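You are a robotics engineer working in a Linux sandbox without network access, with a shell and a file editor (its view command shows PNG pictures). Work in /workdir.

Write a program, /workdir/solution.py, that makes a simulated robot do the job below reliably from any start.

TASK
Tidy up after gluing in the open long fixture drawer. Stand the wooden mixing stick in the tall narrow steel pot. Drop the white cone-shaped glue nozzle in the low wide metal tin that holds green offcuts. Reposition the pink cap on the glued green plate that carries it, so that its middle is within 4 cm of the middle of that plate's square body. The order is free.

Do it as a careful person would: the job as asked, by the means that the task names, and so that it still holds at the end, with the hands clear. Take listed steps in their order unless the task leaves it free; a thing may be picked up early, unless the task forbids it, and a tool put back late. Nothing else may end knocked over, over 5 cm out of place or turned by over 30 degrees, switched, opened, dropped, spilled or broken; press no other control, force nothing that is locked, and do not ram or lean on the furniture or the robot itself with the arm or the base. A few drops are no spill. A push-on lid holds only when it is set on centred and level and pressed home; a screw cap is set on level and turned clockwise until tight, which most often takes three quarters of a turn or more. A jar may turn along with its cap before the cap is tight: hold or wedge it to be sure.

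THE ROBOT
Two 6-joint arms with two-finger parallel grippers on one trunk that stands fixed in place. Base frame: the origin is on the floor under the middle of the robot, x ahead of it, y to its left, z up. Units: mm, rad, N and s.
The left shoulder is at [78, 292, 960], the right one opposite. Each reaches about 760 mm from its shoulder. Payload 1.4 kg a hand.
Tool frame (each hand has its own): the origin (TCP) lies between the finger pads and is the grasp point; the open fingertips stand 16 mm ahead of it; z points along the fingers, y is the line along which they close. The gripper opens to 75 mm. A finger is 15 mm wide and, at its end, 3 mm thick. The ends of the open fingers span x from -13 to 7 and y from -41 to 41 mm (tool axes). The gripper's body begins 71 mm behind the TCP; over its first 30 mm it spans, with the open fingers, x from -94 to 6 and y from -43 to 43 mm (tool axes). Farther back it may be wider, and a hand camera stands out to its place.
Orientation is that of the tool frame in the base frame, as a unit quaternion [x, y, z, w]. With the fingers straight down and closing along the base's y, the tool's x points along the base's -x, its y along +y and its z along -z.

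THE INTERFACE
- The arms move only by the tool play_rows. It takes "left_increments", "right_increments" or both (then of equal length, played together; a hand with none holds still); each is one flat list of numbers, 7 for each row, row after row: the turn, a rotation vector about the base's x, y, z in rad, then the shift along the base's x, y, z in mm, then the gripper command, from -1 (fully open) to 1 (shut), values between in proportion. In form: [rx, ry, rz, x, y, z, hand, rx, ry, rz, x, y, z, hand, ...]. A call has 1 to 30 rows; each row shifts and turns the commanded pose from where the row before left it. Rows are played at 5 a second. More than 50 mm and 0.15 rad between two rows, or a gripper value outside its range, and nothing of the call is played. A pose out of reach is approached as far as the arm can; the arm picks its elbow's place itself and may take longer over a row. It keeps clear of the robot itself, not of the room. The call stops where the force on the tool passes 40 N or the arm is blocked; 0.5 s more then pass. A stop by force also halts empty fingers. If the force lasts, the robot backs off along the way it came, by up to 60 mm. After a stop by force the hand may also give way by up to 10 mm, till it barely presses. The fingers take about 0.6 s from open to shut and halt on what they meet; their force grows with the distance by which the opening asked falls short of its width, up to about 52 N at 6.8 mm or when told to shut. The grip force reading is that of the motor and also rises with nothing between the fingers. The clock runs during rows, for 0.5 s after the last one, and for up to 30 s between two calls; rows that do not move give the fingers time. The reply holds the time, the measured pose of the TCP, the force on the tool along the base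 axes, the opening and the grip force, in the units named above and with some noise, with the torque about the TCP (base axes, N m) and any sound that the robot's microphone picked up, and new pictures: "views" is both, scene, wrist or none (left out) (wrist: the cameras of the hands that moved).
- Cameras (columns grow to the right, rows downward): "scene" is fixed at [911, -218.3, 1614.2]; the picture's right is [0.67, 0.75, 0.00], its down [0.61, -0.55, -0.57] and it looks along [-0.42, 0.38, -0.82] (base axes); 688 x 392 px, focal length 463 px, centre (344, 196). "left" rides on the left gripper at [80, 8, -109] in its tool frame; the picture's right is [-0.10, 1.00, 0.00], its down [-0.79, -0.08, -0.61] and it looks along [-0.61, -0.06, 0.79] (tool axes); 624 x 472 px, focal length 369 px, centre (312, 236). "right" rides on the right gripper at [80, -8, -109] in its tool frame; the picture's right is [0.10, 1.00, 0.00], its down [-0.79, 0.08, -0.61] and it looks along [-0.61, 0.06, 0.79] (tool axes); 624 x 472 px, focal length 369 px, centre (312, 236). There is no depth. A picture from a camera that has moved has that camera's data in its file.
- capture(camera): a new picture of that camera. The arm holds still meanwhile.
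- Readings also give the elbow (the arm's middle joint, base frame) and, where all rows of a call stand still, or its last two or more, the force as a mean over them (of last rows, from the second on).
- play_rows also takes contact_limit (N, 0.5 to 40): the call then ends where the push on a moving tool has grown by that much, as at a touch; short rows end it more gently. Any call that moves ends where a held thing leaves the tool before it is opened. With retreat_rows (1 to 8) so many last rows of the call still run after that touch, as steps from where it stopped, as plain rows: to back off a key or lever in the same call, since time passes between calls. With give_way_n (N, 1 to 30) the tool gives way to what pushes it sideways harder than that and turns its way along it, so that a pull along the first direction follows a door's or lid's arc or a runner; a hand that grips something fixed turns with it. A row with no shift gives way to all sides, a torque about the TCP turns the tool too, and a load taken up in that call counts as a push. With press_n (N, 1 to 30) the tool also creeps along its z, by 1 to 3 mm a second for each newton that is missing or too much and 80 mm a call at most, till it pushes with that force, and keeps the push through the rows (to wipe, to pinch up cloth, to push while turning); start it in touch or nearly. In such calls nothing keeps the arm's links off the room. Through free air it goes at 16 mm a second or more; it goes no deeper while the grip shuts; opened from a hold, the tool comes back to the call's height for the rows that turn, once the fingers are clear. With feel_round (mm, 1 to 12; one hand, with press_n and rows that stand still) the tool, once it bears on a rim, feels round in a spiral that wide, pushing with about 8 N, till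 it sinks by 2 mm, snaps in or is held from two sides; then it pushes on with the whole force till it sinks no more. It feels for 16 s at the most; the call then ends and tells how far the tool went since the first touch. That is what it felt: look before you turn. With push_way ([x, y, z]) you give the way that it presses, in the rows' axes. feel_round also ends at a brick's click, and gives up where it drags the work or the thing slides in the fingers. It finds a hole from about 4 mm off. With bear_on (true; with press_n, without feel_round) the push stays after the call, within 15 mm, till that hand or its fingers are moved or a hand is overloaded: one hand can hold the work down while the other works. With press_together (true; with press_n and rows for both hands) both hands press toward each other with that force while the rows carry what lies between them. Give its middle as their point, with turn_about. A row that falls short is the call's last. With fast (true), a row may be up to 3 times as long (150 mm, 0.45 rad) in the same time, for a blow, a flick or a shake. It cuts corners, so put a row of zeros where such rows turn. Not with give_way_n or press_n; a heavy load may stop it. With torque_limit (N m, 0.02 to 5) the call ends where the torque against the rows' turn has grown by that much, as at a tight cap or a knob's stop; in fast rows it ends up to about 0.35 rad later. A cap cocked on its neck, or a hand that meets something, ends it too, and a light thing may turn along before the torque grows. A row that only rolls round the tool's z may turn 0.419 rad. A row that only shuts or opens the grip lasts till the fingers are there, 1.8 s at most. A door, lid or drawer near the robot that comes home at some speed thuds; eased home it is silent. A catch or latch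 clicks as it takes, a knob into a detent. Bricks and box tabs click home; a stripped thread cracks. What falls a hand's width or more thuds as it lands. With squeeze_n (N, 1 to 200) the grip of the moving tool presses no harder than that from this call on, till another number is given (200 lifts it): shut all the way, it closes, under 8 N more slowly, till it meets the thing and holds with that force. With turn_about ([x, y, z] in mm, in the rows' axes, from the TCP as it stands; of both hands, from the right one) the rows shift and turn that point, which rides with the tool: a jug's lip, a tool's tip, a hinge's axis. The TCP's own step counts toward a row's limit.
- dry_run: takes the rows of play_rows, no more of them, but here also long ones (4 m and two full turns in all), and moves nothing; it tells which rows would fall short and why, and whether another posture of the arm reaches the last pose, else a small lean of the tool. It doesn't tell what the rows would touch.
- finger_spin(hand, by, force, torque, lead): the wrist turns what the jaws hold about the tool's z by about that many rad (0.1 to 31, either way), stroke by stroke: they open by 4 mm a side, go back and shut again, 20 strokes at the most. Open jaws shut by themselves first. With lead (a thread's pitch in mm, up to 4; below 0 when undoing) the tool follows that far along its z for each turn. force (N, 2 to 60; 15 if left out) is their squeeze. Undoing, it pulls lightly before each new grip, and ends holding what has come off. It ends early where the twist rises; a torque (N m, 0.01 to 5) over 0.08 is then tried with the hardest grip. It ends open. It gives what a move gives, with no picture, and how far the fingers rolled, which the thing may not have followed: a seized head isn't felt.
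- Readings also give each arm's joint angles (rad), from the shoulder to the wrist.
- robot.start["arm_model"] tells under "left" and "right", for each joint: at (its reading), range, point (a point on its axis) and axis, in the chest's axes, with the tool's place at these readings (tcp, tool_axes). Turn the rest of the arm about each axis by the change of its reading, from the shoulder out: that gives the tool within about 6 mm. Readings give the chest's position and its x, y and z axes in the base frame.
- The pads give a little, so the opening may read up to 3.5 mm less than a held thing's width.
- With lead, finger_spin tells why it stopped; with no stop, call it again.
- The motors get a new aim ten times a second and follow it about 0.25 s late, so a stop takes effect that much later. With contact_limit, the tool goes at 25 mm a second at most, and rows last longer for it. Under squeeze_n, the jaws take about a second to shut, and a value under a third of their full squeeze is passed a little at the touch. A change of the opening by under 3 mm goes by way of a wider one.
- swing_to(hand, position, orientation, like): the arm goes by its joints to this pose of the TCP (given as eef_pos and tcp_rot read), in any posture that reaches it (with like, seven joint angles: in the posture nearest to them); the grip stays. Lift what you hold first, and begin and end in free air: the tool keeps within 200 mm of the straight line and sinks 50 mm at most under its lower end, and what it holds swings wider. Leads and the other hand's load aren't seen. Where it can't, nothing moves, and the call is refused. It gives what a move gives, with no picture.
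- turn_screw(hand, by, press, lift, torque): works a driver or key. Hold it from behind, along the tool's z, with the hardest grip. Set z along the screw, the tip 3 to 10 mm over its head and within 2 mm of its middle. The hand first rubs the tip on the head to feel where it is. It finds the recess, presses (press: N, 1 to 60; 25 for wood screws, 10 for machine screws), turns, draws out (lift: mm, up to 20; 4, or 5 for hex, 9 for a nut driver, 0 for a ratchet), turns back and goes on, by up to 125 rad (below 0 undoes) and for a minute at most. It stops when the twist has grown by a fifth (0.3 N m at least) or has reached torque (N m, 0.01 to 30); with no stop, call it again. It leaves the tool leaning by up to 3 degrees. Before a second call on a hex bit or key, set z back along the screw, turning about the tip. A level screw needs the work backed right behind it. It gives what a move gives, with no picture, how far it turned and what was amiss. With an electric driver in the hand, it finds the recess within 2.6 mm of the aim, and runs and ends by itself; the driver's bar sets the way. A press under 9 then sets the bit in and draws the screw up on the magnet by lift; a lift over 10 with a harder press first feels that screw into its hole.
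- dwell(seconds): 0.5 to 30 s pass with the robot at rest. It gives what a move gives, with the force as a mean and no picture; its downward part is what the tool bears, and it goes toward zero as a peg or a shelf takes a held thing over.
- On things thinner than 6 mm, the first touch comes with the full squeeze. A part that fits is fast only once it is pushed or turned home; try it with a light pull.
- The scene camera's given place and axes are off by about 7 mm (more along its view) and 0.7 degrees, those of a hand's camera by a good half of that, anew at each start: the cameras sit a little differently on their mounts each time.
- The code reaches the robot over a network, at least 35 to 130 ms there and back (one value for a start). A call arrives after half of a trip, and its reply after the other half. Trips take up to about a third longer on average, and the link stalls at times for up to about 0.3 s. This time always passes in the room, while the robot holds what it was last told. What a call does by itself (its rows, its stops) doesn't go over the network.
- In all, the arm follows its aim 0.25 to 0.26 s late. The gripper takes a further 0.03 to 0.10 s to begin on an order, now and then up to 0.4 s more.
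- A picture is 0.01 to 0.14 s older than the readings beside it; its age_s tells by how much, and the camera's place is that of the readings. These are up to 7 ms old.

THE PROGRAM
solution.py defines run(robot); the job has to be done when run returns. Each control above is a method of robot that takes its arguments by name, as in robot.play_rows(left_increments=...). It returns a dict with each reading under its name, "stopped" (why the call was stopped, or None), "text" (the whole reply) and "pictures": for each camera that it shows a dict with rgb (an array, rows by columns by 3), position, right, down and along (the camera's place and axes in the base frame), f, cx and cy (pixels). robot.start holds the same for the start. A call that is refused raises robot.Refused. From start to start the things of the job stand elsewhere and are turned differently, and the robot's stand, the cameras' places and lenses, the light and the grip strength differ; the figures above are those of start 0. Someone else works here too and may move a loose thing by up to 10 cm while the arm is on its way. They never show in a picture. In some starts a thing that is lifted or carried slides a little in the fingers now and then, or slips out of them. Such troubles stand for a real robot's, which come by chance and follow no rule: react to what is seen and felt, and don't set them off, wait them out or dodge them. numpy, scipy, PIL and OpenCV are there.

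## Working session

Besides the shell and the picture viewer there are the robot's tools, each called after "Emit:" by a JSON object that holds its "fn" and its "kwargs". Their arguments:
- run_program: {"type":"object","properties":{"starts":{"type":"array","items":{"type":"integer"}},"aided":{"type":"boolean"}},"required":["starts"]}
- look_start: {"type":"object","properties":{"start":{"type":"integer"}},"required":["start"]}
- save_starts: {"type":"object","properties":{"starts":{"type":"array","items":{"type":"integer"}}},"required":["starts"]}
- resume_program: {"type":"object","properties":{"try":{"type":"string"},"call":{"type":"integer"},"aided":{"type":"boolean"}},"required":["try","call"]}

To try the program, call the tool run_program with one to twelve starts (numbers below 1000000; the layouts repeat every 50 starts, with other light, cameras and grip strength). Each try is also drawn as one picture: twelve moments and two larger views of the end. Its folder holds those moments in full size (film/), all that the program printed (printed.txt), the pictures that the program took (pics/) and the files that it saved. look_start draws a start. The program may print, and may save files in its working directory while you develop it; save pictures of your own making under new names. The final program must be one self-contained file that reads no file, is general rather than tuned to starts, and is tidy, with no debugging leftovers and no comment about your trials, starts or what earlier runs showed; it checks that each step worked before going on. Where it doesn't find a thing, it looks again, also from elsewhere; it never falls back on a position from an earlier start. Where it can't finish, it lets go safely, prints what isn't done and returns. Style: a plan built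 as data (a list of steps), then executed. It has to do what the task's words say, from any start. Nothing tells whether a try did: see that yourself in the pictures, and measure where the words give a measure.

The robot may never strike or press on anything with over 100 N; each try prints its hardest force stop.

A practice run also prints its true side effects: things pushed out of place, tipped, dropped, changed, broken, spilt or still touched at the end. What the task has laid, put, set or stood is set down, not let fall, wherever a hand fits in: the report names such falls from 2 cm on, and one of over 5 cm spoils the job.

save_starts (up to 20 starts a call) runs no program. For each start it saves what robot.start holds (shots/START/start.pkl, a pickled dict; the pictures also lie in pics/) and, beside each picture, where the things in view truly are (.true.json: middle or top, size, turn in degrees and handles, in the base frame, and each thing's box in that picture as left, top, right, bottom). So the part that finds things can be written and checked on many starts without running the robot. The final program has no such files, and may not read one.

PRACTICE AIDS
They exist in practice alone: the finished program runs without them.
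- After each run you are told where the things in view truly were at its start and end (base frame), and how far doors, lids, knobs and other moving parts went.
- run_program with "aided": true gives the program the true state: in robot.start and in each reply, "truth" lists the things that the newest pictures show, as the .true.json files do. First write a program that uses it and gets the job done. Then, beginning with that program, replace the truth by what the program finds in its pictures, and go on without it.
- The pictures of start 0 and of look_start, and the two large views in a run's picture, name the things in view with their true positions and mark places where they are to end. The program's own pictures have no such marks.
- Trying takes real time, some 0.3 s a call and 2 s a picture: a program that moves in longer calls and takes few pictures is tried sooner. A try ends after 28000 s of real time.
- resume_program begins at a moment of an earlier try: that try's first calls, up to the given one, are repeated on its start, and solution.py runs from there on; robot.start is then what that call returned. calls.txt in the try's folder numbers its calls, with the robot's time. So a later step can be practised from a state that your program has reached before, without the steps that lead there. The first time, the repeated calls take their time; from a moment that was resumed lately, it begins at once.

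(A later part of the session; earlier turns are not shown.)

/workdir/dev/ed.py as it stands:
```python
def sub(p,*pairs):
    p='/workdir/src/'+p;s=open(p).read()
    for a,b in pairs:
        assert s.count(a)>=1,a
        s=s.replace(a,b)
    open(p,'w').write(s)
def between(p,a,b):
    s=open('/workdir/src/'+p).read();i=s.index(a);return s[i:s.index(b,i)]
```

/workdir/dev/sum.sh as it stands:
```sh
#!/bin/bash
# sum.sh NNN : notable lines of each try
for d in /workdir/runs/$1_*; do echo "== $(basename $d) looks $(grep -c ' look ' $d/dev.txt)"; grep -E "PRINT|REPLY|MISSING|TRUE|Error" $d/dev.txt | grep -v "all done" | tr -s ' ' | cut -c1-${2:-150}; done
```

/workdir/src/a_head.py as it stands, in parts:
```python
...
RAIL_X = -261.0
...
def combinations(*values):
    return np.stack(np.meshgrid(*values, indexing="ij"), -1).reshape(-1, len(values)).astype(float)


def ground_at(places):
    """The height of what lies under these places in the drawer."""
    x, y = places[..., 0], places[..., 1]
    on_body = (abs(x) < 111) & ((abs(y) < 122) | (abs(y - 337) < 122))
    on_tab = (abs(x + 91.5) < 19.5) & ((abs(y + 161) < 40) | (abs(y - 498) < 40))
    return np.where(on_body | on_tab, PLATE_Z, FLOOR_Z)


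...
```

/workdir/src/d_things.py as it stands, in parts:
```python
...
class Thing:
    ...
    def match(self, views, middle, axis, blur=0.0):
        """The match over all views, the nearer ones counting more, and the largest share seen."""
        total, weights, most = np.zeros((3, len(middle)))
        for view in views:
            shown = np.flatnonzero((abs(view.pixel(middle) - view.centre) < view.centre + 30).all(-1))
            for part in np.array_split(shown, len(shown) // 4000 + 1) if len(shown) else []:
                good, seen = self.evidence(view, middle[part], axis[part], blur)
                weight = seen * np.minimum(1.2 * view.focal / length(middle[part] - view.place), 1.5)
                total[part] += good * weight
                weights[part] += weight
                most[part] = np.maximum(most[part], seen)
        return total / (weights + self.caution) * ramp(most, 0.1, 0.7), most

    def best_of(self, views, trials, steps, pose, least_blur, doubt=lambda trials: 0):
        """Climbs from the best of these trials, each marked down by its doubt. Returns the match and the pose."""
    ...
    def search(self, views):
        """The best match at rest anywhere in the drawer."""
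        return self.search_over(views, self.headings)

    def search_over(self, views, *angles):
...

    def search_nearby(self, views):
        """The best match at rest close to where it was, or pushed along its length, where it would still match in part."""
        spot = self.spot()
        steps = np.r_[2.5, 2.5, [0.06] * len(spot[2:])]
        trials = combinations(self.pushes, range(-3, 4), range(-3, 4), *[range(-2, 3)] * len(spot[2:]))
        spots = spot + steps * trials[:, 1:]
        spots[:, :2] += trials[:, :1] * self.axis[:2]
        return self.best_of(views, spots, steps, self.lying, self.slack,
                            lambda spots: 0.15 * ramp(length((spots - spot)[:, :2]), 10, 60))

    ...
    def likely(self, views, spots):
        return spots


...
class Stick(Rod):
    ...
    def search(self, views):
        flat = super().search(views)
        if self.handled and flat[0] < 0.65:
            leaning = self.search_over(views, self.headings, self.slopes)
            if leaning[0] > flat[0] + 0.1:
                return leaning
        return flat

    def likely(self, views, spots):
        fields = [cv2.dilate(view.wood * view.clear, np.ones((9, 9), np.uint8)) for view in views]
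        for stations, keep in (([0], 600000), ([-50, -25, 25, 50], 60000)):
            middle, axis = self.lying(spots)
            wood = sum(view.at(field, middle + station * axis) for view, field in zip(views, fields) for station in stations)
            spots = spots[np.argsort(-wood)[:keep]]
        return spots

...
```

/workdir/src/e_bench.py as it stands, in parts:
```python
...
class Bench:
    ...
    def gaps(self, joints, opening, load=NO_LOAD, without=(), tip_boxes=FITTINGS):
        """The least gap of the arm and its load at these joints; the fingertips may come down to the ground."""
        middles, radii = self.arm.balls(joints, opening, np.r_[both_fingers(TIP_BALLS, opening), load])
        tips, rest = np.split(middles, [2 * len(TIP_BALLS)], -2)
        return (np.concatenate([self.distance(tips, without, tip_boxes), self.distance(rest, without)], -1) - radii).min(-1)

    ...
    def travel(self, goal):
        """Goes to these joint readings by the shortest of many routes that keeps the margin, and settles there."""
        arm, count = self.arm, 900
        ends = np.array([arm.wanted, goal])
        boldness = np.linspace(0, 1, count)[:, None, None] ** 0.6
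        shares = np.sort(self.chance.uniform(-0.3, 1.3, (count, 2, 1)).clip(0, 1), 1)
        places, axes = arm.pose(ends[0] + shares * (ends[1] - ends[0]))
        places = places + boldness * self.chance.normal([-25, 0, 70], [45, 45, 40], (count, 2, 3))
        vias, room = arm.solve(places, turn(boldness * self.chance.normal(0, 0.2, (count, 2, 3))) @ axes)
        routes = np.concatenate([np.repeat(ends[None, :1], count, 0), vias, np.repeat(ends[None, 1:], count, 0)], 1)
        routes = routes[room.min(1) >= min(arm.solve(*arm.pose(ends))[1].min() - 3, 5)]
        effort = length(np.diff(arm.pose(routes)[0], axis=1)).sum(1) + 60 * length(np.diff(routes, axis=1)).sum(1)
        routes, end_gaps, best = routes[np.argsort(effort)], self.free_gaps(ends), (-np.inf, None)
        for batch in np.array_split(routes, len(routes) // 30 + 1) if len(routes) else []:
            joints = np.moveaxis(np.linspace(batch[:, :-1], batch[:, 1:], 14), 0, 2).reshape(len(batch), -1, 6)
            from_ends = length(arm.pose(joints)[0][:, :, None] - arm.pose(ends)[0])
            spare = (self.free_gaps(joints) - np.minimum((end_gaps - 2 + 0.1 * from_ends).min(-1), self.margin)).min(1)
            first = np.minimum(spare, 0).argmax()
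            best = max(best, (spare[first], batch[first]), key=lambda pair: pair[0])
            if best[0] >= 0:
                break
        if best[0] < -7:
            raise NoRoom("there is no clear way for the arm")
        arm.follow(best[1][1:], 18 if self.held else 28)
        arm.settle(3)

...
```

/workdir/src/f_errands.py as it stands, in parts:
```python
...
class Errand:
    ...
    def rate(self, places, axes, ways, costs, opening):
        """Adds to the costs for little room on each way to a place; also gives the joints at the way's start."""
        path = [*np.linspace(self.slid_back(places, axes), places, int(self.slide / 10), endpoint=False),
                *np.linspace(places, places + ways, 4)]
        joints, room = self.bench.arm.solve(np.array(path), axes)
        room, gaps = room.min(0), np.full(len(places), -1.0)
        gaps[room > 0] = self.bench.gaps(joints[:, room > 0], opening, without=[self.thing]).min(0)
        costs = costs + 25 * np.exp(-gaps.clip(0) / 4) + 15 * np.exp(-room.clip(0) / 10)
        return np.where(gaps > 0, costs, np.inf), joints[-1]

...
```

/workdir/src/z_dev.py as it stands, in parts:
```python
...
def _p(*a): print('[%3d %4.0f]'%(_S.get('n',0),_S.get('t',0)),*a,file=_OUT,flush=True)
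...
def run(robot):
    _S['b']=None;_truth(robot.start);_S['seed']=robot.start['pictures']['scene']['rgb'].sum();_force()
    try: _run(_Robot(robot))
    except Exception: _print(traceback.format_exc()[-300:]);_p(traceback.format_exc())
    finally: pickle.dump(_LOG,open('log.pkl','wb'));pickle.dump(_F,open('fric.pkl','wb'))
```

Emit:
{"fn": "run_program", "kwargs": {"starts": [401,403,409,418,421,423,427,432,434,436,437,439], "aided": true}}

```text
start 401: the program ran to its end; ended at 410 s after 131 calls; force stops 0; side effects: none; picture: runs/041_start401/film.png
truly, at the start (base frame, mm): mixing stick middle [588.0, -15.0, 808.0], turned -45.0 degrees; stick pot middle [489.0, 0.0, 797.0], turned -139.0 degrees; glue nozzle middle [551.0, 125.0, 767.0], turned -45.0 degrees; scrap tin middle [734.0, 338.0, 785.0], turned -35.0 degrees; pink cap middle [724.0, 97.0, 815.0], turned -45.0 degrees; glued right-hand green plate middle [689.0, -23.0, 805.0], turned -45.0 degrees; rubber stamp middle [265.0, -640.0, 799.0], turned -40.0 degrees; short fixture drawer middle [591.0, -533.0, 750.0], slid to 0.0 (shut 0.0, open 420.0)
truly, at the end (base frame, mm): mixing stick middle [489.0, 5.0, 839.0], turned 5.0 degrees; stick pot middle [489.0, 0.0, 797.0], turned -139.0 degrees; glue nozzle middle [736.0, 336.0, 789.0], turned 23.0 degrees; scrap tin middle [734.0, 338.0, 785.0], turned -35.0 degrees; pink cap middle [799.0, 32.0, 815.0], turned -46.0 degrees; glued right-hand green plate middle [689.0, -22.0, 805.0], turned -45.0 degrees; long fixture drawer middle [733.0, 208.0, 752.0], slid to 419.9 (shut 0.0, open 420.0); sprue offcut middle [718.0, 330.0, 779.0], turned -35.0 degrees; sprue offcut middle [749.0, 328.0, 779.0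], turned -35.0 degrees; sprue offcut middle [735.0, 357.0, 779.0], turned -35.0 degrees; rubber stamp middle [265.0, -640.0, 799.0], turned -40.0 degrees; short fixture drawer middle [591.0, -533.0, 750.0], slid to 0.0 (shut 0.0, open 420.0); glued left-hand green plate middle [984.0, 271.0, 805.0], turned -45.0 degrees
truly, parts that move: short fixture drawer slides from 0 (shut) to 420 (open) mm: 0 at the start, 0 to 0 on the way, 0 at the end; long fixture drawer slides from 0 (shut) to 420 (open) mm: 420 at the start, 419.9 to 420 on the way, 419.9 at the end
set the pink cap on the plate's middle: there is no room to take the pink cap and put it down
set the pink cap on the plate's middle: there is no room to take the pink cap and put it down
set the pink cap on the plate's middle: there is no room to take the pink cap and put it down
set the pink cap on the plate's middle: there is no room to take the pink cap and put it down
set the pink cap on the plate's middle: there is no room to take the pink cap and put it down
set the pink cap on the plate's middle: there is no room to take the pink cap and put it down
set the pink cap on the plate's middle: there is no room to take the pink cap and put it down
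set the pink cap on the plate's middle: there is no room to take the pink cap and put it down
not done: set the pink cap on the plate's middle

start 403: the program ran to its end; ended at 315 s after 109 calls; force stops 0; side effects: none; picture: runs/041_start403/film.png
truly, at the start (base frame, mm): mixing stick middle [552.0, -50.0, 808.0], turned -45.0 degrees; stick pot middle [414.0, 21.0, 797.0], turned -16.0 degrees; glue nozzle middle [516.0, 89.0, 767.0], turned -45.0 degrees; scrap tin middle [668.0, 269.0, 785.0], turned -35.0 degrees; pink cap middle [688.0, 61.0, 815.0], turned -45.0 degrees; glued right-hand green plate middle [654.0, -58.0, 805.0], turned -45.0 degrees
truly, at the end (base frame, mm): mixing stick middle [413.0, 22.0, 839.0], turned 34.0 degrees; stick pot middle [414.0, 20.0, 797.0], turned -16.0 degrees; glue nozzle middle [664.0, 269.0, 789.0], turned -50.0 degrees; scrap tin middle [668.0, 269.0, 785.0], turned -35.0 degrees; pink cap middle [689.0, -30.0, 815.0], turned -37.0 degrees; glued right-hand green plate middle [654.0, -57.0, 805.0], turned -45.0 degrees; long fixture drawer middle [698.0, 173.0, 752.0], slid to 419.8 (shut 0.0, open 420.0); sprue offcut middle [652.0, 261.0, 779.0], turned -35.0 degrees; sprue offcut middle [683.0, 259.0, 779.0], turned -35.0 degrees; sprue offcut middle [671.0, 290.0, 780.0], turned -35.0 degrees; glued left-hand green plate middle [948.0, 236.0, 805.0], turned -45.0 degrees; rubber stamp middle [230.0, -675.0, 799.0], turned -40.0 degrees
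truly, parts that move: long fixture drawer slides from 0 (shut) to 420 (open) mm: 420 at the start, 419.8 to 420 on the way, 419.8 at the end
all done

start 409: the program ran to its end; ended at 280 s after 95 calls; force stops 0; side effects: none; picture: runs/041_start409/film.png
truly, at the start (base frame, mm): mixing stick middle [552.0, -50.0, 808.0], turned -45.0 degrees; stick pot middle [404.0, -13.0, 797.0], turned 79.0 degrees; glue nozzle middle [516.0, 89.0, 767.0], turned -45.0 degrees; scrap tin middle [699.0, 269.0, 785.0], turned -165.0 degrees; pink cap middle [688.0, 61.0, 815.0], turned -45.0 degrees; glued right-hand green plate middle [654.0, -58.0, 805.0], turned -45.0 degrees
truly, at the end (base frame, mm): mixing stick middle [399.0, -29.0, 831.0], turned -24.0 degrees; stick pot middle [405.0, -13.0, 797.0], turned 79.0 degrees; glue nozzle middle [699.0, 268.0, 790.0], turned -34.0 degrees; scrap tin middle [699.0, 269.0, 785.0], turned -165.0 degrees; pink cap middle [675.0, -22.0, 815.0], turned -40.0 degrees; glued right-hand green plate middle [654.0, -57.0, 805.0], turned -45.0 degrees; long fixture drawer middle [697.0, 173.0, 752.0], slid to 419.9 (shut 0.0, open 420.0); sprue offcut middle [681.0, 264.0, 779.0], turned -165.0 degrees; sprue offcut middle [711.0, 256.0, 779.0], turned -165.0 degrees; sprue offcut middle [703.0, 287.0, 779.0], turned -165.0 degrees; glued left-hand green plate middle [948.0, 236.0, 805.0], turned -45.0 degrees; rubber stamp middle [230.0, -675.0, 799.0], turned -40.0 degrees
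truly, parts that move: long fixture drawer slides from 0 (shut) to 420 (open) mm: 420 at the start, 419.9 to 420 on the way, 419.9 at the end
all done

start 418: the program ran to its end; ended at 295 s after 96 calls; force stops 0; side effects: none; picture: runs/041_start418/film.png
truly, at the start (base frame, mm): mixing stick middle [552.0, -50.0, 808.0], turned -45.0 degrees; stick pot middle [380.0, -14.0, 797.0], turned 129.0 degrees; glue nozzle middle [516.0, 89.0, 767.0], turned -45.0 degrees; scrap tin middle [677.0, 228.0, 785.0], turned -141.0 degrees; pink cap middle [688.0, 61.0, 815.0], turned -45.0 degrees; glued right-hand green plate middle [654.0, -58.0, 805.0], turned -45.0 degrees; short fixture drawer middle [556.0, -568.0, 750.0], slid to 0.0 (shut 0.0, open 420.0); rubber stamp middle [230.0, -675.0, 799.0], turned -40.0 degrees
truly, at the end (base frame, mm): stick pot middle [381.0, -14.0, 797.0], turned 129.0 degrees; glue nozzle middle [677.0, 231.0, 789.0], turned -112.0 degrees; scrap tin middle [677.0, 228.0, 785.0], turned -140.0 degrees; pink cap middle [680.0, -18.0, 815.0], turned -36.0 degrees; glued right-hand green plate middle [655.0, -58.0, 805.0], turned -45.0 degrees; sprue offcut middle [664.0, 216.0, 779.0], turned -140.0 degrees; long fixture drawer middle [697.0, 173.0, 752.0], slid to 419.9 (shut 0.0, open 420.0); sprue offcut middle [674.0, 245.0, 779.0], turned -140.0 degrees; glued left-hand green plate middle [948.0, 236.0, 805.0], turned -45.0 degrees; short fixture drawer middle [556.0, -568.0, 750.0], slid to 0.0 (shut 0.0, open 420.0); rubber stamp middle [230.0, -675.0, 799.0], turned -40.0 degrees
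truly, parts that move: short fixture drawer slides from 0 (shut) to 420 (open) mm: 0 at the start, 0 to 0 on the way, 0 at the end; long fixture drawer slides from 0 (shut) to 420 (open) mm: 420 at the start, 419.9 to 420 on the way, 419.9 at the end
all done

start 421: the program ran to its end; ended at 330 s after 108 calls; force stops 0; side effects: none; picture: runs/041_start421/film.png
truly, at the start (base frame, mm): mixing stick middle [588.0, -15.0, 808.0], turned -45.0 degrees; stick pot middle [470.0, 14.0, 797.0], turned 103.0 degrees; glue nozzle middle [551.0, 125.0, 767.0], turned -45.0 degrees; scrap tin middle [771.0, 333.0, 785.0], turned 178.0 degrees; pink cap middle [724.0, 97.0, 815.0], turned -45.0 degrees; glued right-hand green plate middle [689.0, -23.0, 805.0], turned -45.0 degrees; short fixture drawer middle [591.0, -533.0, 750.0], slid to 0.0 (shut 0.0, open 420.0)
truly, at the end (base frame, mm): mixing stick middle [487.0, 16.0, 831.0], turned -81.0 degrees; stick pot middle [470.0, 14.0, 797.0], turned 103.0 degrees; glue nozzle middle [772.0, 331.0, 789.0], turned -53.0 degrees; scrap tin middle [771.0, 333.0, 785.0], turned 178.0 degrees; pink cap middle [715.0, 6.0, 815.0], turned -69.0 degrees; glued right-hand green plate middle [690.0, -23.0, 805.0], turned -45.0 degrees; long fixture drawer middle [733.0, 209.0, 752.0], slid to 420.0 (shut 0.0, open 420.0); glued left-hand green plate middle [984.0, 271.0, 805.0], turned -45.0 degrees; short fixture drawer middle [591.0, -533.0, 750.0], slid to 0.0 (shut 0.0, open 420.0)
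truly, parts that move: short fixture drawer slides from 0 (shut) to 420 (open) mm: 0 at the start, 0 to 0 on the way, 0 at the end; long fixture drawer slides from 0 (shut) to 420 (open) mm: 420 at the start, 420 to 420 on the way, 420 at the end
all done

start 423: the program ran to its end; ended at 332 s after 106 calls; force stops 0; side effects: none; picture: runs/041_start423/film.png
truly, at the start (base frame, mm): mixing stick middle [552.0, -50.0, 808.0], turned -45.0 degrees; stick pot middle [386.0, -3.0, 797.0], turned 132.0 degrees; glue nozzle middle [516.0, 89.0, 767.0], turned -45.0 degrees; scrap tin middle [711.0, 301.0, 785.0], turned 40.0 degrees; pink cap middle [688.0, 61.0, 815.0], turned -45.0 degrees; glued right-hand green plate middle [654.0, -58.0, 805.0], turned -45.0 degrees; short fixture drawer middle [556.0, -568.0, 750.0], slid to 0.0 (shut 0.0, open 420.0)
truly, at the end (base frame, mm): mixing stick middle [402.0, 3.0, 831.0], turned 107.0 degrees; stick pot middle [386.0, -3.0, 797.0], turned 132.0 degrees; glue nozzle middle [712.0, 298.0, 789.0], turned -50.0 degrees; scrap tin middle [711.0, 301.0, 785.0], turned 40.0 degrees; pink cap middle [683.0, -28.0, 815.0], turned -21.0 degrees; glued right-hand green plate middle [655.0, -58.0, 805.0], turned -45.0 degrees; long fixture drawer middle [697.0, 173.0, 752.0], slid to 419.9 (shut 0.0, open 420.0); sprue offcut middle [715.0, 284.0, 779.0], turned 40.0 degrees; sprue offcut middle [694.0, 307.0, 779.0], turned 40.0 degrees; glued left-hand green plate middle [948.0, 236.0, 805.0], turned -45.0 degrees; short fixture drawer middle [556.0, -568.0, 750.0], slid to 0.0 (shut 0.0, open 420.0)
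truly, parts that move: short fixture drawer slides from 0 (shut) to 420 (open) mm: 0 at the start, 0 to 0 on the way, 0 at the end; long fixture drawer slides from 0 (shut) to 420 (open) mm: 420 at the start, 419.9 to 420 on the way, 419.9 at the end
all done

start 427: the program ran to its end; ended at 338 s after 113 calls; force stops 0; side effects: none; picture: runs/041_start427/film.png
truly, at the start (base frame, mm): mixing stick middle [552.0, -50.0, 808.0], turned -45.0 degrees; stick pot middle [433.0, -25.0, 797.0], turned 106.0 degrees; glue nozzle middle [516.0, 89.0, 767.0], turned -45.0 degrees; scrap tin middle [737.0, 320.0, 785.0], turned -171.0 degrees; pink cap middle [688.0, 61.0, 815.0], turned -45.0 degrees; glued right-hand green plate middle [654.0, -58.0, 805.0], turned -45.0 degrees; rubber stamp middle [230.0, -675.0, 799.0], turned -40.0 degrees; short fixture drawer middle [556.0, -568.0, 750.0], slid to 0.0 (shut 0.0, open 420.0); ink pad middle [297.0, -771.0, 768.0], turned -45.0 degrees
truly, at the end (base frame, mm): mixing stick middle [463.0, 20.0, 831.0], turned -3.0 degrees; stick pot middle [480.0, 20.0, 797.0], turned 111.0 degrees; glue nozzle middle [732.0, 320.0, 790.0], turned -147.0 degrees; scrap tin middle [737.0, 320.0, 785.0], turned -171.0 degrees; pink cap middle [670.0, -18.0, 815.0], turned -40.0 degrees; glued right-hand green plate middle [655.0, -58.0, 805.0], turned -45.0 degrees; long fixture drawer middle [697.0, 173.0, 752.0], slid to 419.9 (shut 0.0, open 420.0); sprue offcut middle [719.0, 317.0, 779.0], turned -171.0 degrees; sprue offcut middle [748.0, 306.0, 779.0], turned -171.0 degrees; rubber stamp middle [230.0, -675.0, 799.0], turned -40.0 degrees; glued left-hand green plate middle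 [948.0, 236.0, 805.0], turned -45.0 degrees; short fixture drawer middle [556.0, -568.0, 750.0], slid to 0.0 (shut 0.0, open 420.0); ink pad middle [297.0, -771.0, 768.0], turned -45.0 degrees
truly, parts that move: short fixture drawer slides from 0 (shut) to 420 (open) mm: 0 at the start, 0 to 0 on the way, 0 at the end; long fixture drawer slides from 0 (shut) to 420 (open) mm: 420 at the start, 419.9 to 420 on the way, 419.9 at the end
all done

start 432: the program ran to its end; ended at 297 s after 89 calls; force stops 0; side effects: none; picture: runs/041_start432/film.png
truly, at the start (base frame, mm): mixing stick middle [552.0, -50.0, 808.0], turned -45.0 degrees; stick pot middle [440.0, -10.0, 797.0], turned -104.0 degrees; glue nozzle middle [516.0, 90.0, 767.0], turned -45.0 degrees; scrap tin middle [608.0, 156.0, 785.0], turned 120.0 degrees; pink cap middle [688.0, 61.0, 815.0], turned -45.0 degrees; glued right-hand green plate middle [654.0, -58.0, 805.0], turned -45.0 degrees; sprue offcut middle [600.0, 141.0, 779.0], turned 120.0 degrees; sprue offcut middle [599.0, 172.0, 779.0], turned 120.0 degrees
truly, at the end (base frame, mm): mixing stick middle [423.0, -10.0, 831.0], turned -1.0 degrees; stick pot middle [440.0, -10.0, 797.0], turned -104.0 degrees; glue nozzle middle [607.0, 157.0, 789.0], turned -86.0 degrees; scrap tin middle [608.0, 156.0, 785.0], turned 120.0 degrees; pink cap middle [686.0, -22.0, 815.0], turned -61.0 degrees; glued right-hand green plate middle [654.0, -58.0, 805.0], turned -45.0 degrees; sprue offcut middle [600.0, 141.0, 779.0], turned 120.0 degrees; sprue offcut middle [637.0, 154.0, 780.0], turned 114.0 degrees; sprue offcut middle [599.0, 172.0, 779.0], turned 120.0 degrees; long fixture drawer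 middle [697.0, 173.0, 752.0], slid to 420.0 (shut 0.0, open 420.0); glued left-hand green plate middle [948.0, 237.0, 805.0], turned -45.0 degrees
truly, parts that move: long fixture drawer slides from 0 (shut) to 420 (open) mm: 420 at the start, 420 to 420 on the way, 420 at the end
all done

start 434: the program did not end by itself; ended at 194 s after 55 calls; force stops 0; side effects: none; picture: runs/041_start434/film.png
truly, at the start (base frame, mm): mixing stick middle [552.0, -50.0, 808.0], turned -45.0 degrees; stick pot middle [420.0, -3.0, 797.0], turned -170.0 degrees; glue nozzle middle [516.0, 89.0, 767.0], turned -45.0 degrees; scrap tin middle [607.0, 161.0, 785.0], turned 159.0 degrees; pink cap middle [688.0, 61.0, 815.0], turned -45.0 degrees; glued right-hand green plate middle [654.0, -58.0, 805.0], turned -45.0 degrees; sprue offcut middle [590.0, 168.0, 779.0], turned 159.0 degrees; sprue offcut middle [610.0, 143.0, 779.0], turned 159.0 degrees; sprue offcut middle [620.0, 173.0, 779.0], turned 159.0 degrees
truly, at the end (base frame, mm): mixing stick middle [552.0, -50.0, 808.0], turned -45.0 degrees; stick pot middle [420.0, -3.0, 797.0], turned -170.0 degrees; glue nozzle middle [613.0, 162.0, 790.0], turned 164.0 degrees; scrap tin middle [607.0, 161.0, 785.0], turned 159.0 degrees; pink cap middle [688.0, 61.0, 815.0], turned -45.0 degrees; glued right-hand green plate middle [654.0, -58.0, 805.0], turned -45.0 degrees; sprue offcut middle [620.0, 173.0, 779.0], turned 159.0 degrees; long fixture drawer middle [697.0, 173.0, 752.0], slid to 420.0 (shut 0.0, open 420.0); glued left-hand green plate middle [948.0, 236.0, 805.0], turned -45.0 degrees; rubber stamp middle [230.0, -675.0, 799.0], turned -40.0 degrees
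truly, parts that move: long fixture drawer slides from 0 (shut) to 420 (open) mm: 420 at the start, 420 to 420 on the way, 420 at the end

start 436: the program ran to its end; ended at 369 s after 121 calls; force stops 0; side effects: none; picture: runs/041_start436/film.png
truly, at the start (base frame, mm): mixing stick middle [552.0, 20.0, 808.0], turned -45.0 degrees; stick pot middle [438.0, 91.0, 797.0], turned 65.0 degrees; glue nozzle middle [516.0, 160.0, 767.0], turned -45.0 degrees; scrap tin middle [711.0, 349.0, 785.0], turned -154.0 degrees; pink cap middle [688.0, 132.0, 815.0], turned -45.0 degrees; glued right-hand green plate middle [654.0, 13.0, 805.0], turned -45.0 degrees; short fixture drawer middle [556.0, -498.0, 750.0], slid to 0.0 (shut 0.0, open 420.0); ink pad middle [297.0, -700.0, 768.0], turned -45.0 degrees; glued left-hand green plate middle [665.0, -571.0, 805.0], turned -45.0 degrees
truly, at the end (base frame, mm): stick pot middle [439.0, 90.0, 797.0], turned 65.0 degrees; glue nozzle middle [710.0, 348.0, 789.0], turned -94.0 degrees; scrap tin middle [711.0, 348.0, 785.0], turned -154.0 degrees; pink cap middle [761.0, 73.0, 815.0], turned -47.0 degrees; glued right-hand green plate middle [655.0, 12.0, 805.0], turned -45.0 degrees; long fixture drawer middle [698.0, 244.0, 752.0], slid to 419.6 (shut 0.0, open 420.0); sprue offcut middle [695.0, 341.0, 779.0], turned -154.0 degrees; sprue offcut middle [726.0, 338.0, 779.0], turned -154.0 degrees; sprue offcut middle [712.0, 366.0, 779.0], turned -154.0 degrees; short fixture drawer middle [556.0, -498.0, 750.0], slid to 0.0 (shut 0.0, open 420.0); glued left-hand green plate middle [949.0, 307.0, 805.0], turned -45.0 degrees; ink pad middle [297.0, -700.0, 768.0], turned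 -45.0 degrees; glued left-hand green plate middle [665.0, -571.0, 805.0], turned -45.0 degrees
truly, parts that move: short fixture drawer slides from 0 (shut) to 420 (open) mm: 0 at the start, 0 to 0 on the way, 0 at the end; long fixture drawer slides from 0 (shut) to 420 (open) mm: 420 at the start, 419.6 to 420 on the way, 419.6 at the end
set the pink cap on the plate's middle: there is no room to take the pink cap and put it down
set the pink cap on the plate's middle: there is no room to take the pink cap and put it down
set the pink cap on the plate's middle: there is no room to take the pink cap and put it down
set the pink cap on the plate's middle: there is no room to take the pink cap and put it down
set the pink cap on the plate's middle: there is no room to take the pink cap and put it down
set the pink cap on the plate's middle: there is no room to take the pink cap and put it down
set the pink cap on the plate's middle: there is no room to take the pink cap and put it down
set the pink cap on the plate's middle: there is no room to take the pink cap and put it down
not done: set the pink cap on the plate's middle

start 437: the program ran to its end; ended at 297 s after 98 calls; force stops 0; side effects: none; picture: runs/041_start437/film.png
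truly, at the start (base frame, mm): mixing stick middle [482.0, 20.0, 808.0], turned -45.0 degrees; stick pot middle [353.0, 46.0, 797.0], turned -179.0 degrees; glue nozzle middle [445.0, 160.0, 767.0], turned -45.0 degrees; scrap tin middle [645.0, 349.0, 785.0], turned 57.0 degrees; pink cap middle [618.0, 132.0, 815.0], turned -45.0 degrees; glued right-hand green plate middle [583.0, 13.0, 805.0], turned -45.0 degrees; short fixture drawer middle [485.0, -498.0, 750.0], slid to 0.0 (shut 0.0, open 420.0); glued left-hand green plate middle [594.0, -571.0, 805.0], turned -45.0 degrees; long fixture drawer middle [627.0, 244.0, 752.0], slid to 420.0 (shut 0.0, open 420.0); sprue offcut middle [653.0, 333.0, 779.0], turned 57.0 degrees
truly, at the end (base frame, mm): mixing stick middle [409.0, 76.0, 831.0], turned 2.0 degrees; glue nozzle middle [647.0, 347.0, 789.0], turned -39.0 degrees; scrap tin middle [645.0, 349.0, 785.0], turned 57.0 degrees; pink cap middle [616.0, 40.0, 815.0], turned -36.0 degrees; glued right-hand green plate middle [584.0, 13.0, 805.0], turned -45.0 degrees; long fixture drawer middle [627.0, 244.0, 752.0], slid to 420.0 (shut 0.0, open 420.0); short fixture drawer middle [485.0, -498.0, 750.0], slid to 0.0 (shut 0.0, open 420.0); sprue offcut middle [653.0, 333.0, 779.0], turned 57.0 degrees; sprue offcut middle [627.0, 350.0, 779.0], turned 57.0 degrees; sprue offcut middle [655.0, 365.0, 779.0], turned 57.0 degrees; glued left-hand green plate middle [594.0, -571.0, 805.0], turned -45.0 degrees; glued left-hand green plate middle [878.0, 307.0, 805.0], turned -45.0 degrees
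truly, parts that move: short fixture drawer slides from 0 (shut) to 420 (open) mm: 0 at the start, 0 to 0 on the way, 0 at the end; long fixture drawer slides from 0 (shut) to 420 (open) mm: 420 at the start, 420 to 420 on the way, 420 at the end
all done

start 439: the program ran to its end; ended at 278 s after 92 calls; force stops 0; side effects: none; picture: runs/041_start439/film.png
truly, at the start (base frame, mm): mixing stick middle [552.0, 20.0, 808.0], turned -45.0 degrees; stick pot middle [420.0, 98.0, 797.0], turned -25.0 degrees; glue nozzle middle [516.0, 160.0, 767.0], turned -45.0 degrees; scrap tin middle [643.0, 274.0, 785.0], turned 170.0 degrees; pink cap middle [688.0, 132.0, 815.0], turned -45.0 degrees; glued right-hand green plate middle [654.0, 13.0, 805.0], turned -45.0 degrees; short fixture drawer middle [556.0, -498.0, 750.0], slid to 0.0 (shut 0.0, open 420.0); ink pad middle [297.0, -700.0, 768.0], turned -45.0 degrees; sprue offcut middle [626.0, 277.0, 779.0], turned 170.0 degrees; glued left-hand green plate middle [665.0, -571.0, 805.0], turned -45.0 degrees; sprue offcut middle [650.0, 257.0, 779.0], turned 170.0 degrees
truly, at the end (base frame, mm): mixing stick middle [422.0, 98.0, 839.0], turned 39.0 degrees; stick pot middle [420.0, 98.0, 797.0], turned -25.0 degrees; glue nozzle middle [639.0, 276.0, 790.0], turned -153.0 degrees; scrap tin middle [643.0, 274.0, 785.0], turned 170.0 degrees; pink cap middle [693.0, 36.0, 815.0], turned -35.0 degrees; glued right-hand green plate middle [655.0, 13.0, 805.0], turned -45.0 degrees; sprue offcut middle [650.0, 257.0, 779.0], turned 170.0 degrees; sprue offcut middle [626.0, 277.0, 779.0], turned 170.0 degrees; long fixture drawer middle [697.0, 244.0, 752.0], slid to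 420.0 (shut 0.0, open 420.0); short fixture drawer middle [556.0, -498.0, 750.0], slid to 0.0 (shut 0.0, open 420.0); glued left-hand green plate middle [948.0, 307.0, 805.0], turned -45.0 degrees; glued left-hand green plate middle [665.0, -571.0, 805.0], turned -45.0 degrees
truly, parts that move: short fixture drawer slides from 0 (shut) to 420 (open) mm: 0 at the start, 0 to 0 on the way, 0 at the end; long fixture drawer slides from 0 (shut) to 420 (open) mm: 420 at the start, 420 to 420 on the way, 420 at the end
all done
```

```bash
cd /workdir; dev/sum.sh 041 170 | grep -v "no room to take" | grep -A8 -E "start(401|434|436|427|437)" | head -70; tail -5 runs/041_start434/dev.txt | cut -c1-200; cat runs/041_start434/printed.txt | tail; ls runs/041_start434; tail -3 runs/041_start434/calls.txt | cut -c1-300; free -m
```

```text
== 041_start401 looks 35
[ 45 212] TRUE moved pink cap [-60.1 70.4 815. ] -> [ 11.3 75.4 815. ] [0. 0. 1.]
[ 46 213] TRUE moved pink cap [ 11.3 75.4 815. ] -> [ 39.6 78.2 815. ] [0. 0. 1.]
[ 46 213] MISSING ['pink cap']
[ 80 300] TRUE moved mixing stick [ -77.1 -104.9 808. ] -> [ -72.1 -104.2 810. ] [-0. -1. -0.1]
[131 410] PRINT not done: set the pink cap on the plate's middle
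== 041_start403 looks 19
[ 88 261] TRUE moved mixing stick [ -76.4 -105.1 808. ] -> [ -71.4 -104.4 809. ] [-0. -1. -0.]
== 041_start409 looks 16
--
== 041_start427 looks 24
[ 25 126] TRUE moved stick pot [-179.6 -171.6 797. ] -> [-178.2 -106.6 797. ] [0. 0. 1.]
[ 41 168] TRUE moved glue nozzle [-201.5 -32.3 767. ] -> [-203.7 -33. 769. ] [ 0.1 -1. -0.1]
[104 315] TRUE moved mixing stick [-192.3 -120.7 837. ] -> [-190.2 -118.6 831. ] [ 0.3 -0.4 0.9]
== 041_start432 looks 16
[ 48 201] TRUE moved pink cap [-60.1 69.5 815. ] -> [-55.2 68.8 815. ] [0. 0. 1.]
[ 83 281] TRUE moved mixing stick [-195.9 -166.7 837. ] -> [-197.3 -168.1 831. ] [ 0.3 -0.4 0.9]
== 041_start434 looks 13
[ 32 127] MISSING ['scrap tin']
== 041_start436 looks 34
[ 8 50] TRUE moved pink cap [-60.3 69.7 815. ] -> [ 33. 79.6 815. ] [0. 0. 1.]
[ 21 122] MISSING ['pink cap']
[ 34 160] TRUE moved glue nozzle [-201.7 -32.1 767. ] -> [-203.2 -34.9 767. ] [ 0.1 -1. -0.1]
[ 76 266] TRUE moved mixing stick [ -76.6 -104.9 808. ] -> [ -86.5 -103.5 811. ] [-0. -1. -0.]
[121 368] PRINT not done: set the pink cap on the plate's middle
== 041_start437 looks 18
[ 11 81] TRUE moved stick pot [-186.4 -178. 797. ] -> [-181.4 -105.1 797. ] [0. 0. 1.]
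== 041_start439 looks 16
[ 49 170] TRUE moved pink cap [-60.3 69.7 815. ] -> [-58.2 73.2 815. ] [0. 0. 1.]
[ 60 191] TRUE moved pink cap [ 10.4 7.5 815. ] -> [ 9.7 4. 815. ] [0. 0. 1.]
[ 52  181] look 11 sup 83 fits 12 [-185   67  897]
[ 52  181]     is_in_vessel glue nozzle 2 0.25 err [ 10.7 -10.6   4.1] 74deg 1.7s
[ 52  181] grasp [-61.4  69.1 820.3] z [0.78, 0.45, -0.44] y [-0.5, 0.87, 0.0] hold [4.4 0.  3.1] gap 12 room 76 1.3s
[ 55  194] look 12 sup 112 fits 13 [-105   44  866]
[ 55  194]     search_nearby pink cap 2 0.38 err [-0.8 -0.6  0. ] 0deg 0.2s
calls.txt
dev.txt
film
film.png
pics
printed.txt
solution.py
53 191.8 s play_rows
54 192.8 s play_rows
55 193.6 s play_rows
               total        used        free      shared  buff/cache   available
Mem:            3987         385        3230          13         605        3601
Swap:              0           0           0
```

```bash
cd /workdir; export OMP_NUM_THREADS=1 OPENBLAS_NUM_THREADS=1; python - <<'E'
import sys;sys.path.insert(0,'dev')
from ed import *
sub('a_head.py',('''def ground_at(''','''def batches(items, size):
    return [items[first:first + size] for first in range(0, len(items), size)]


def ground_at('''))
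sub('d_things.py',("for part in np.array_split(shown, len(shown) // 4000 + 1) if len(shown) else []:","for part in batches(shown, 3000):"),
(between('d_things.py',"        return self.search_over(views, self.headings)\n","    def search_nearby"),
'''        return self.search_over(views)

    def search_over(self, views, *slopes):
        grid = np.arange(RAIL_X + 4, 100, self.step), np.arange(-225, 525, self.step)
        spots = np.concatenate([self.likely(views, combinations(*grid, [angle], *slopes)) for angle in self.headings])
        return self.best_of(views, spots, self.step * np.r_[1, 1, 0.03, [0.03] * len(slopes)], self.lying, self.slack + 0.8)

'''),
("self.search_over(views, self.headings, self.slopes)","self.search_over(views, self.slopes)"),
("(([0], 600000), ([-50, -25, 25, 50], 60000))","(([0], 20000), ([-50, -25, 25, 50], 2000))"))
sub('e_bench.py',("for batch in np.array_split(routes, len(routes) // 30 + 1) if len(routes) else []:","for batch in batches(routes, 30):"))
sub('f_errands.py',('''        gaps[room > 0] = self.bench.gaps(joints[:, room > 0], opening, without=[self.thing]).min(0)
''','''        for part in batches(np.flatnonzero(room > 0), 300):
            gaps[part] = self.bench.gaps(joints[:, part], opening, without=[self.thing]).min(0)
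'''))
sub('z_dev.py',("    finally: pickle.dump","    finally: import resource;_p('maxrss',resource.getrusage(0).ru_maxrss//1000);pickle.dump"))
E
cd dev; sed -i 's/b.stick.search_over(views,b.stick.headings,b.stick.slopes)/b.stick.search_over(views,b.stick.slopes)/' w5.py; python w5.py 13; cat mc.py | head -50
```

```text
look_at 83 MB 0.8s
drop the glue nozzle in the tin 15 MB 0.9s
set the pink cap on the plate's middle 34 MB 2.6s
stand the mixing stick in the pot 9 MB 0.4s
shade 40 MB 0.7s
steel pot 51 MB 2.6s
scrap tin 28 MB 2.2s
pink cap 23 MB 0.9s
mixing stick 18 MB 3.4s
glue nozzle 69 MB 13.7s
leaning 33 MB 7.6s
find 52 MB 2.3s
fit 37 MB 0.3s
from mock import *
rng=np.random.default_rng(int(sys.argv[1]))
def free(b,th):
    if isinstance(th,Rod): P=th.middle+np.linspace(-th.half,th.half,9)[:,None]*th.axis;r=np.interp(np.linspace(-th.half,th.half,9),*th.profile.T)
    else: P=th.middle+th.ring(UP[None],16)[0]*th.radius;r=0
    if any((o.distance(P)-r).min()<3 or (isinstance(o,Round) and length((P-o.middle)[:,:2]).min()<o.radius) for o in b.things if o is not th): return False
    if th is b.cap: return (ground_at(P)==PLATE_Z).all()
    if th is b.stick: return (ground_at(P)==PLATE_Z).mean()>.85 and length(P[:,:2]-NUB).min()>14
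    return ((P[:,0]+r<-113)&(P[:,0]-r>RAIL_X)&(P[:,1]>-228)&(box_distance(P*[1,1,0]+UP*780,BLOCKS)>r+1)).all()
for name in sys.argv[2:]:
    bad=[];N=70
    for k in range(N):
        st=int(rng.integers(40));b=bench_for(st);th=getattr(b,name);m0,a0=th.middle,th.axis
        for _ in range(500):
            th.place_at(m0+heading(rng.uniform(0,7))*rng.uniform(30,100),turn(UP*rng.uniform(-.35,.35))@a0)
            if free(b,th): break
        else: continue
        for e in [DropNozzle(b,b.nozzle,b.tin),CentreCap(b,b.cap),StandStick(b,b.stick,b.pot)]:
            try:
                p,R,way,hold=e.best_grasp(1);q,room=b.arm.solve(p,R);g=b.gaps(q,e.opening,without=[e.thing])
                if g<2.5: bad.append('%d:%s~%s%s'%(st,e.thing.name[-3:],int(g),th.middle[:2].astype(int)))
            except Trouble: bad.append('%d:%s%s'%(st,e.thing.name[-3:],th.middle[:2].astype(int)))
            if e.thing is b.cap: b.cap.place_at(np.array([0,5,815.]),UP)
            if e.thing is b.nozzle: b.nozzle.middle=None
    print(name,len(bad),'of',N,*bad,flush=True)
```

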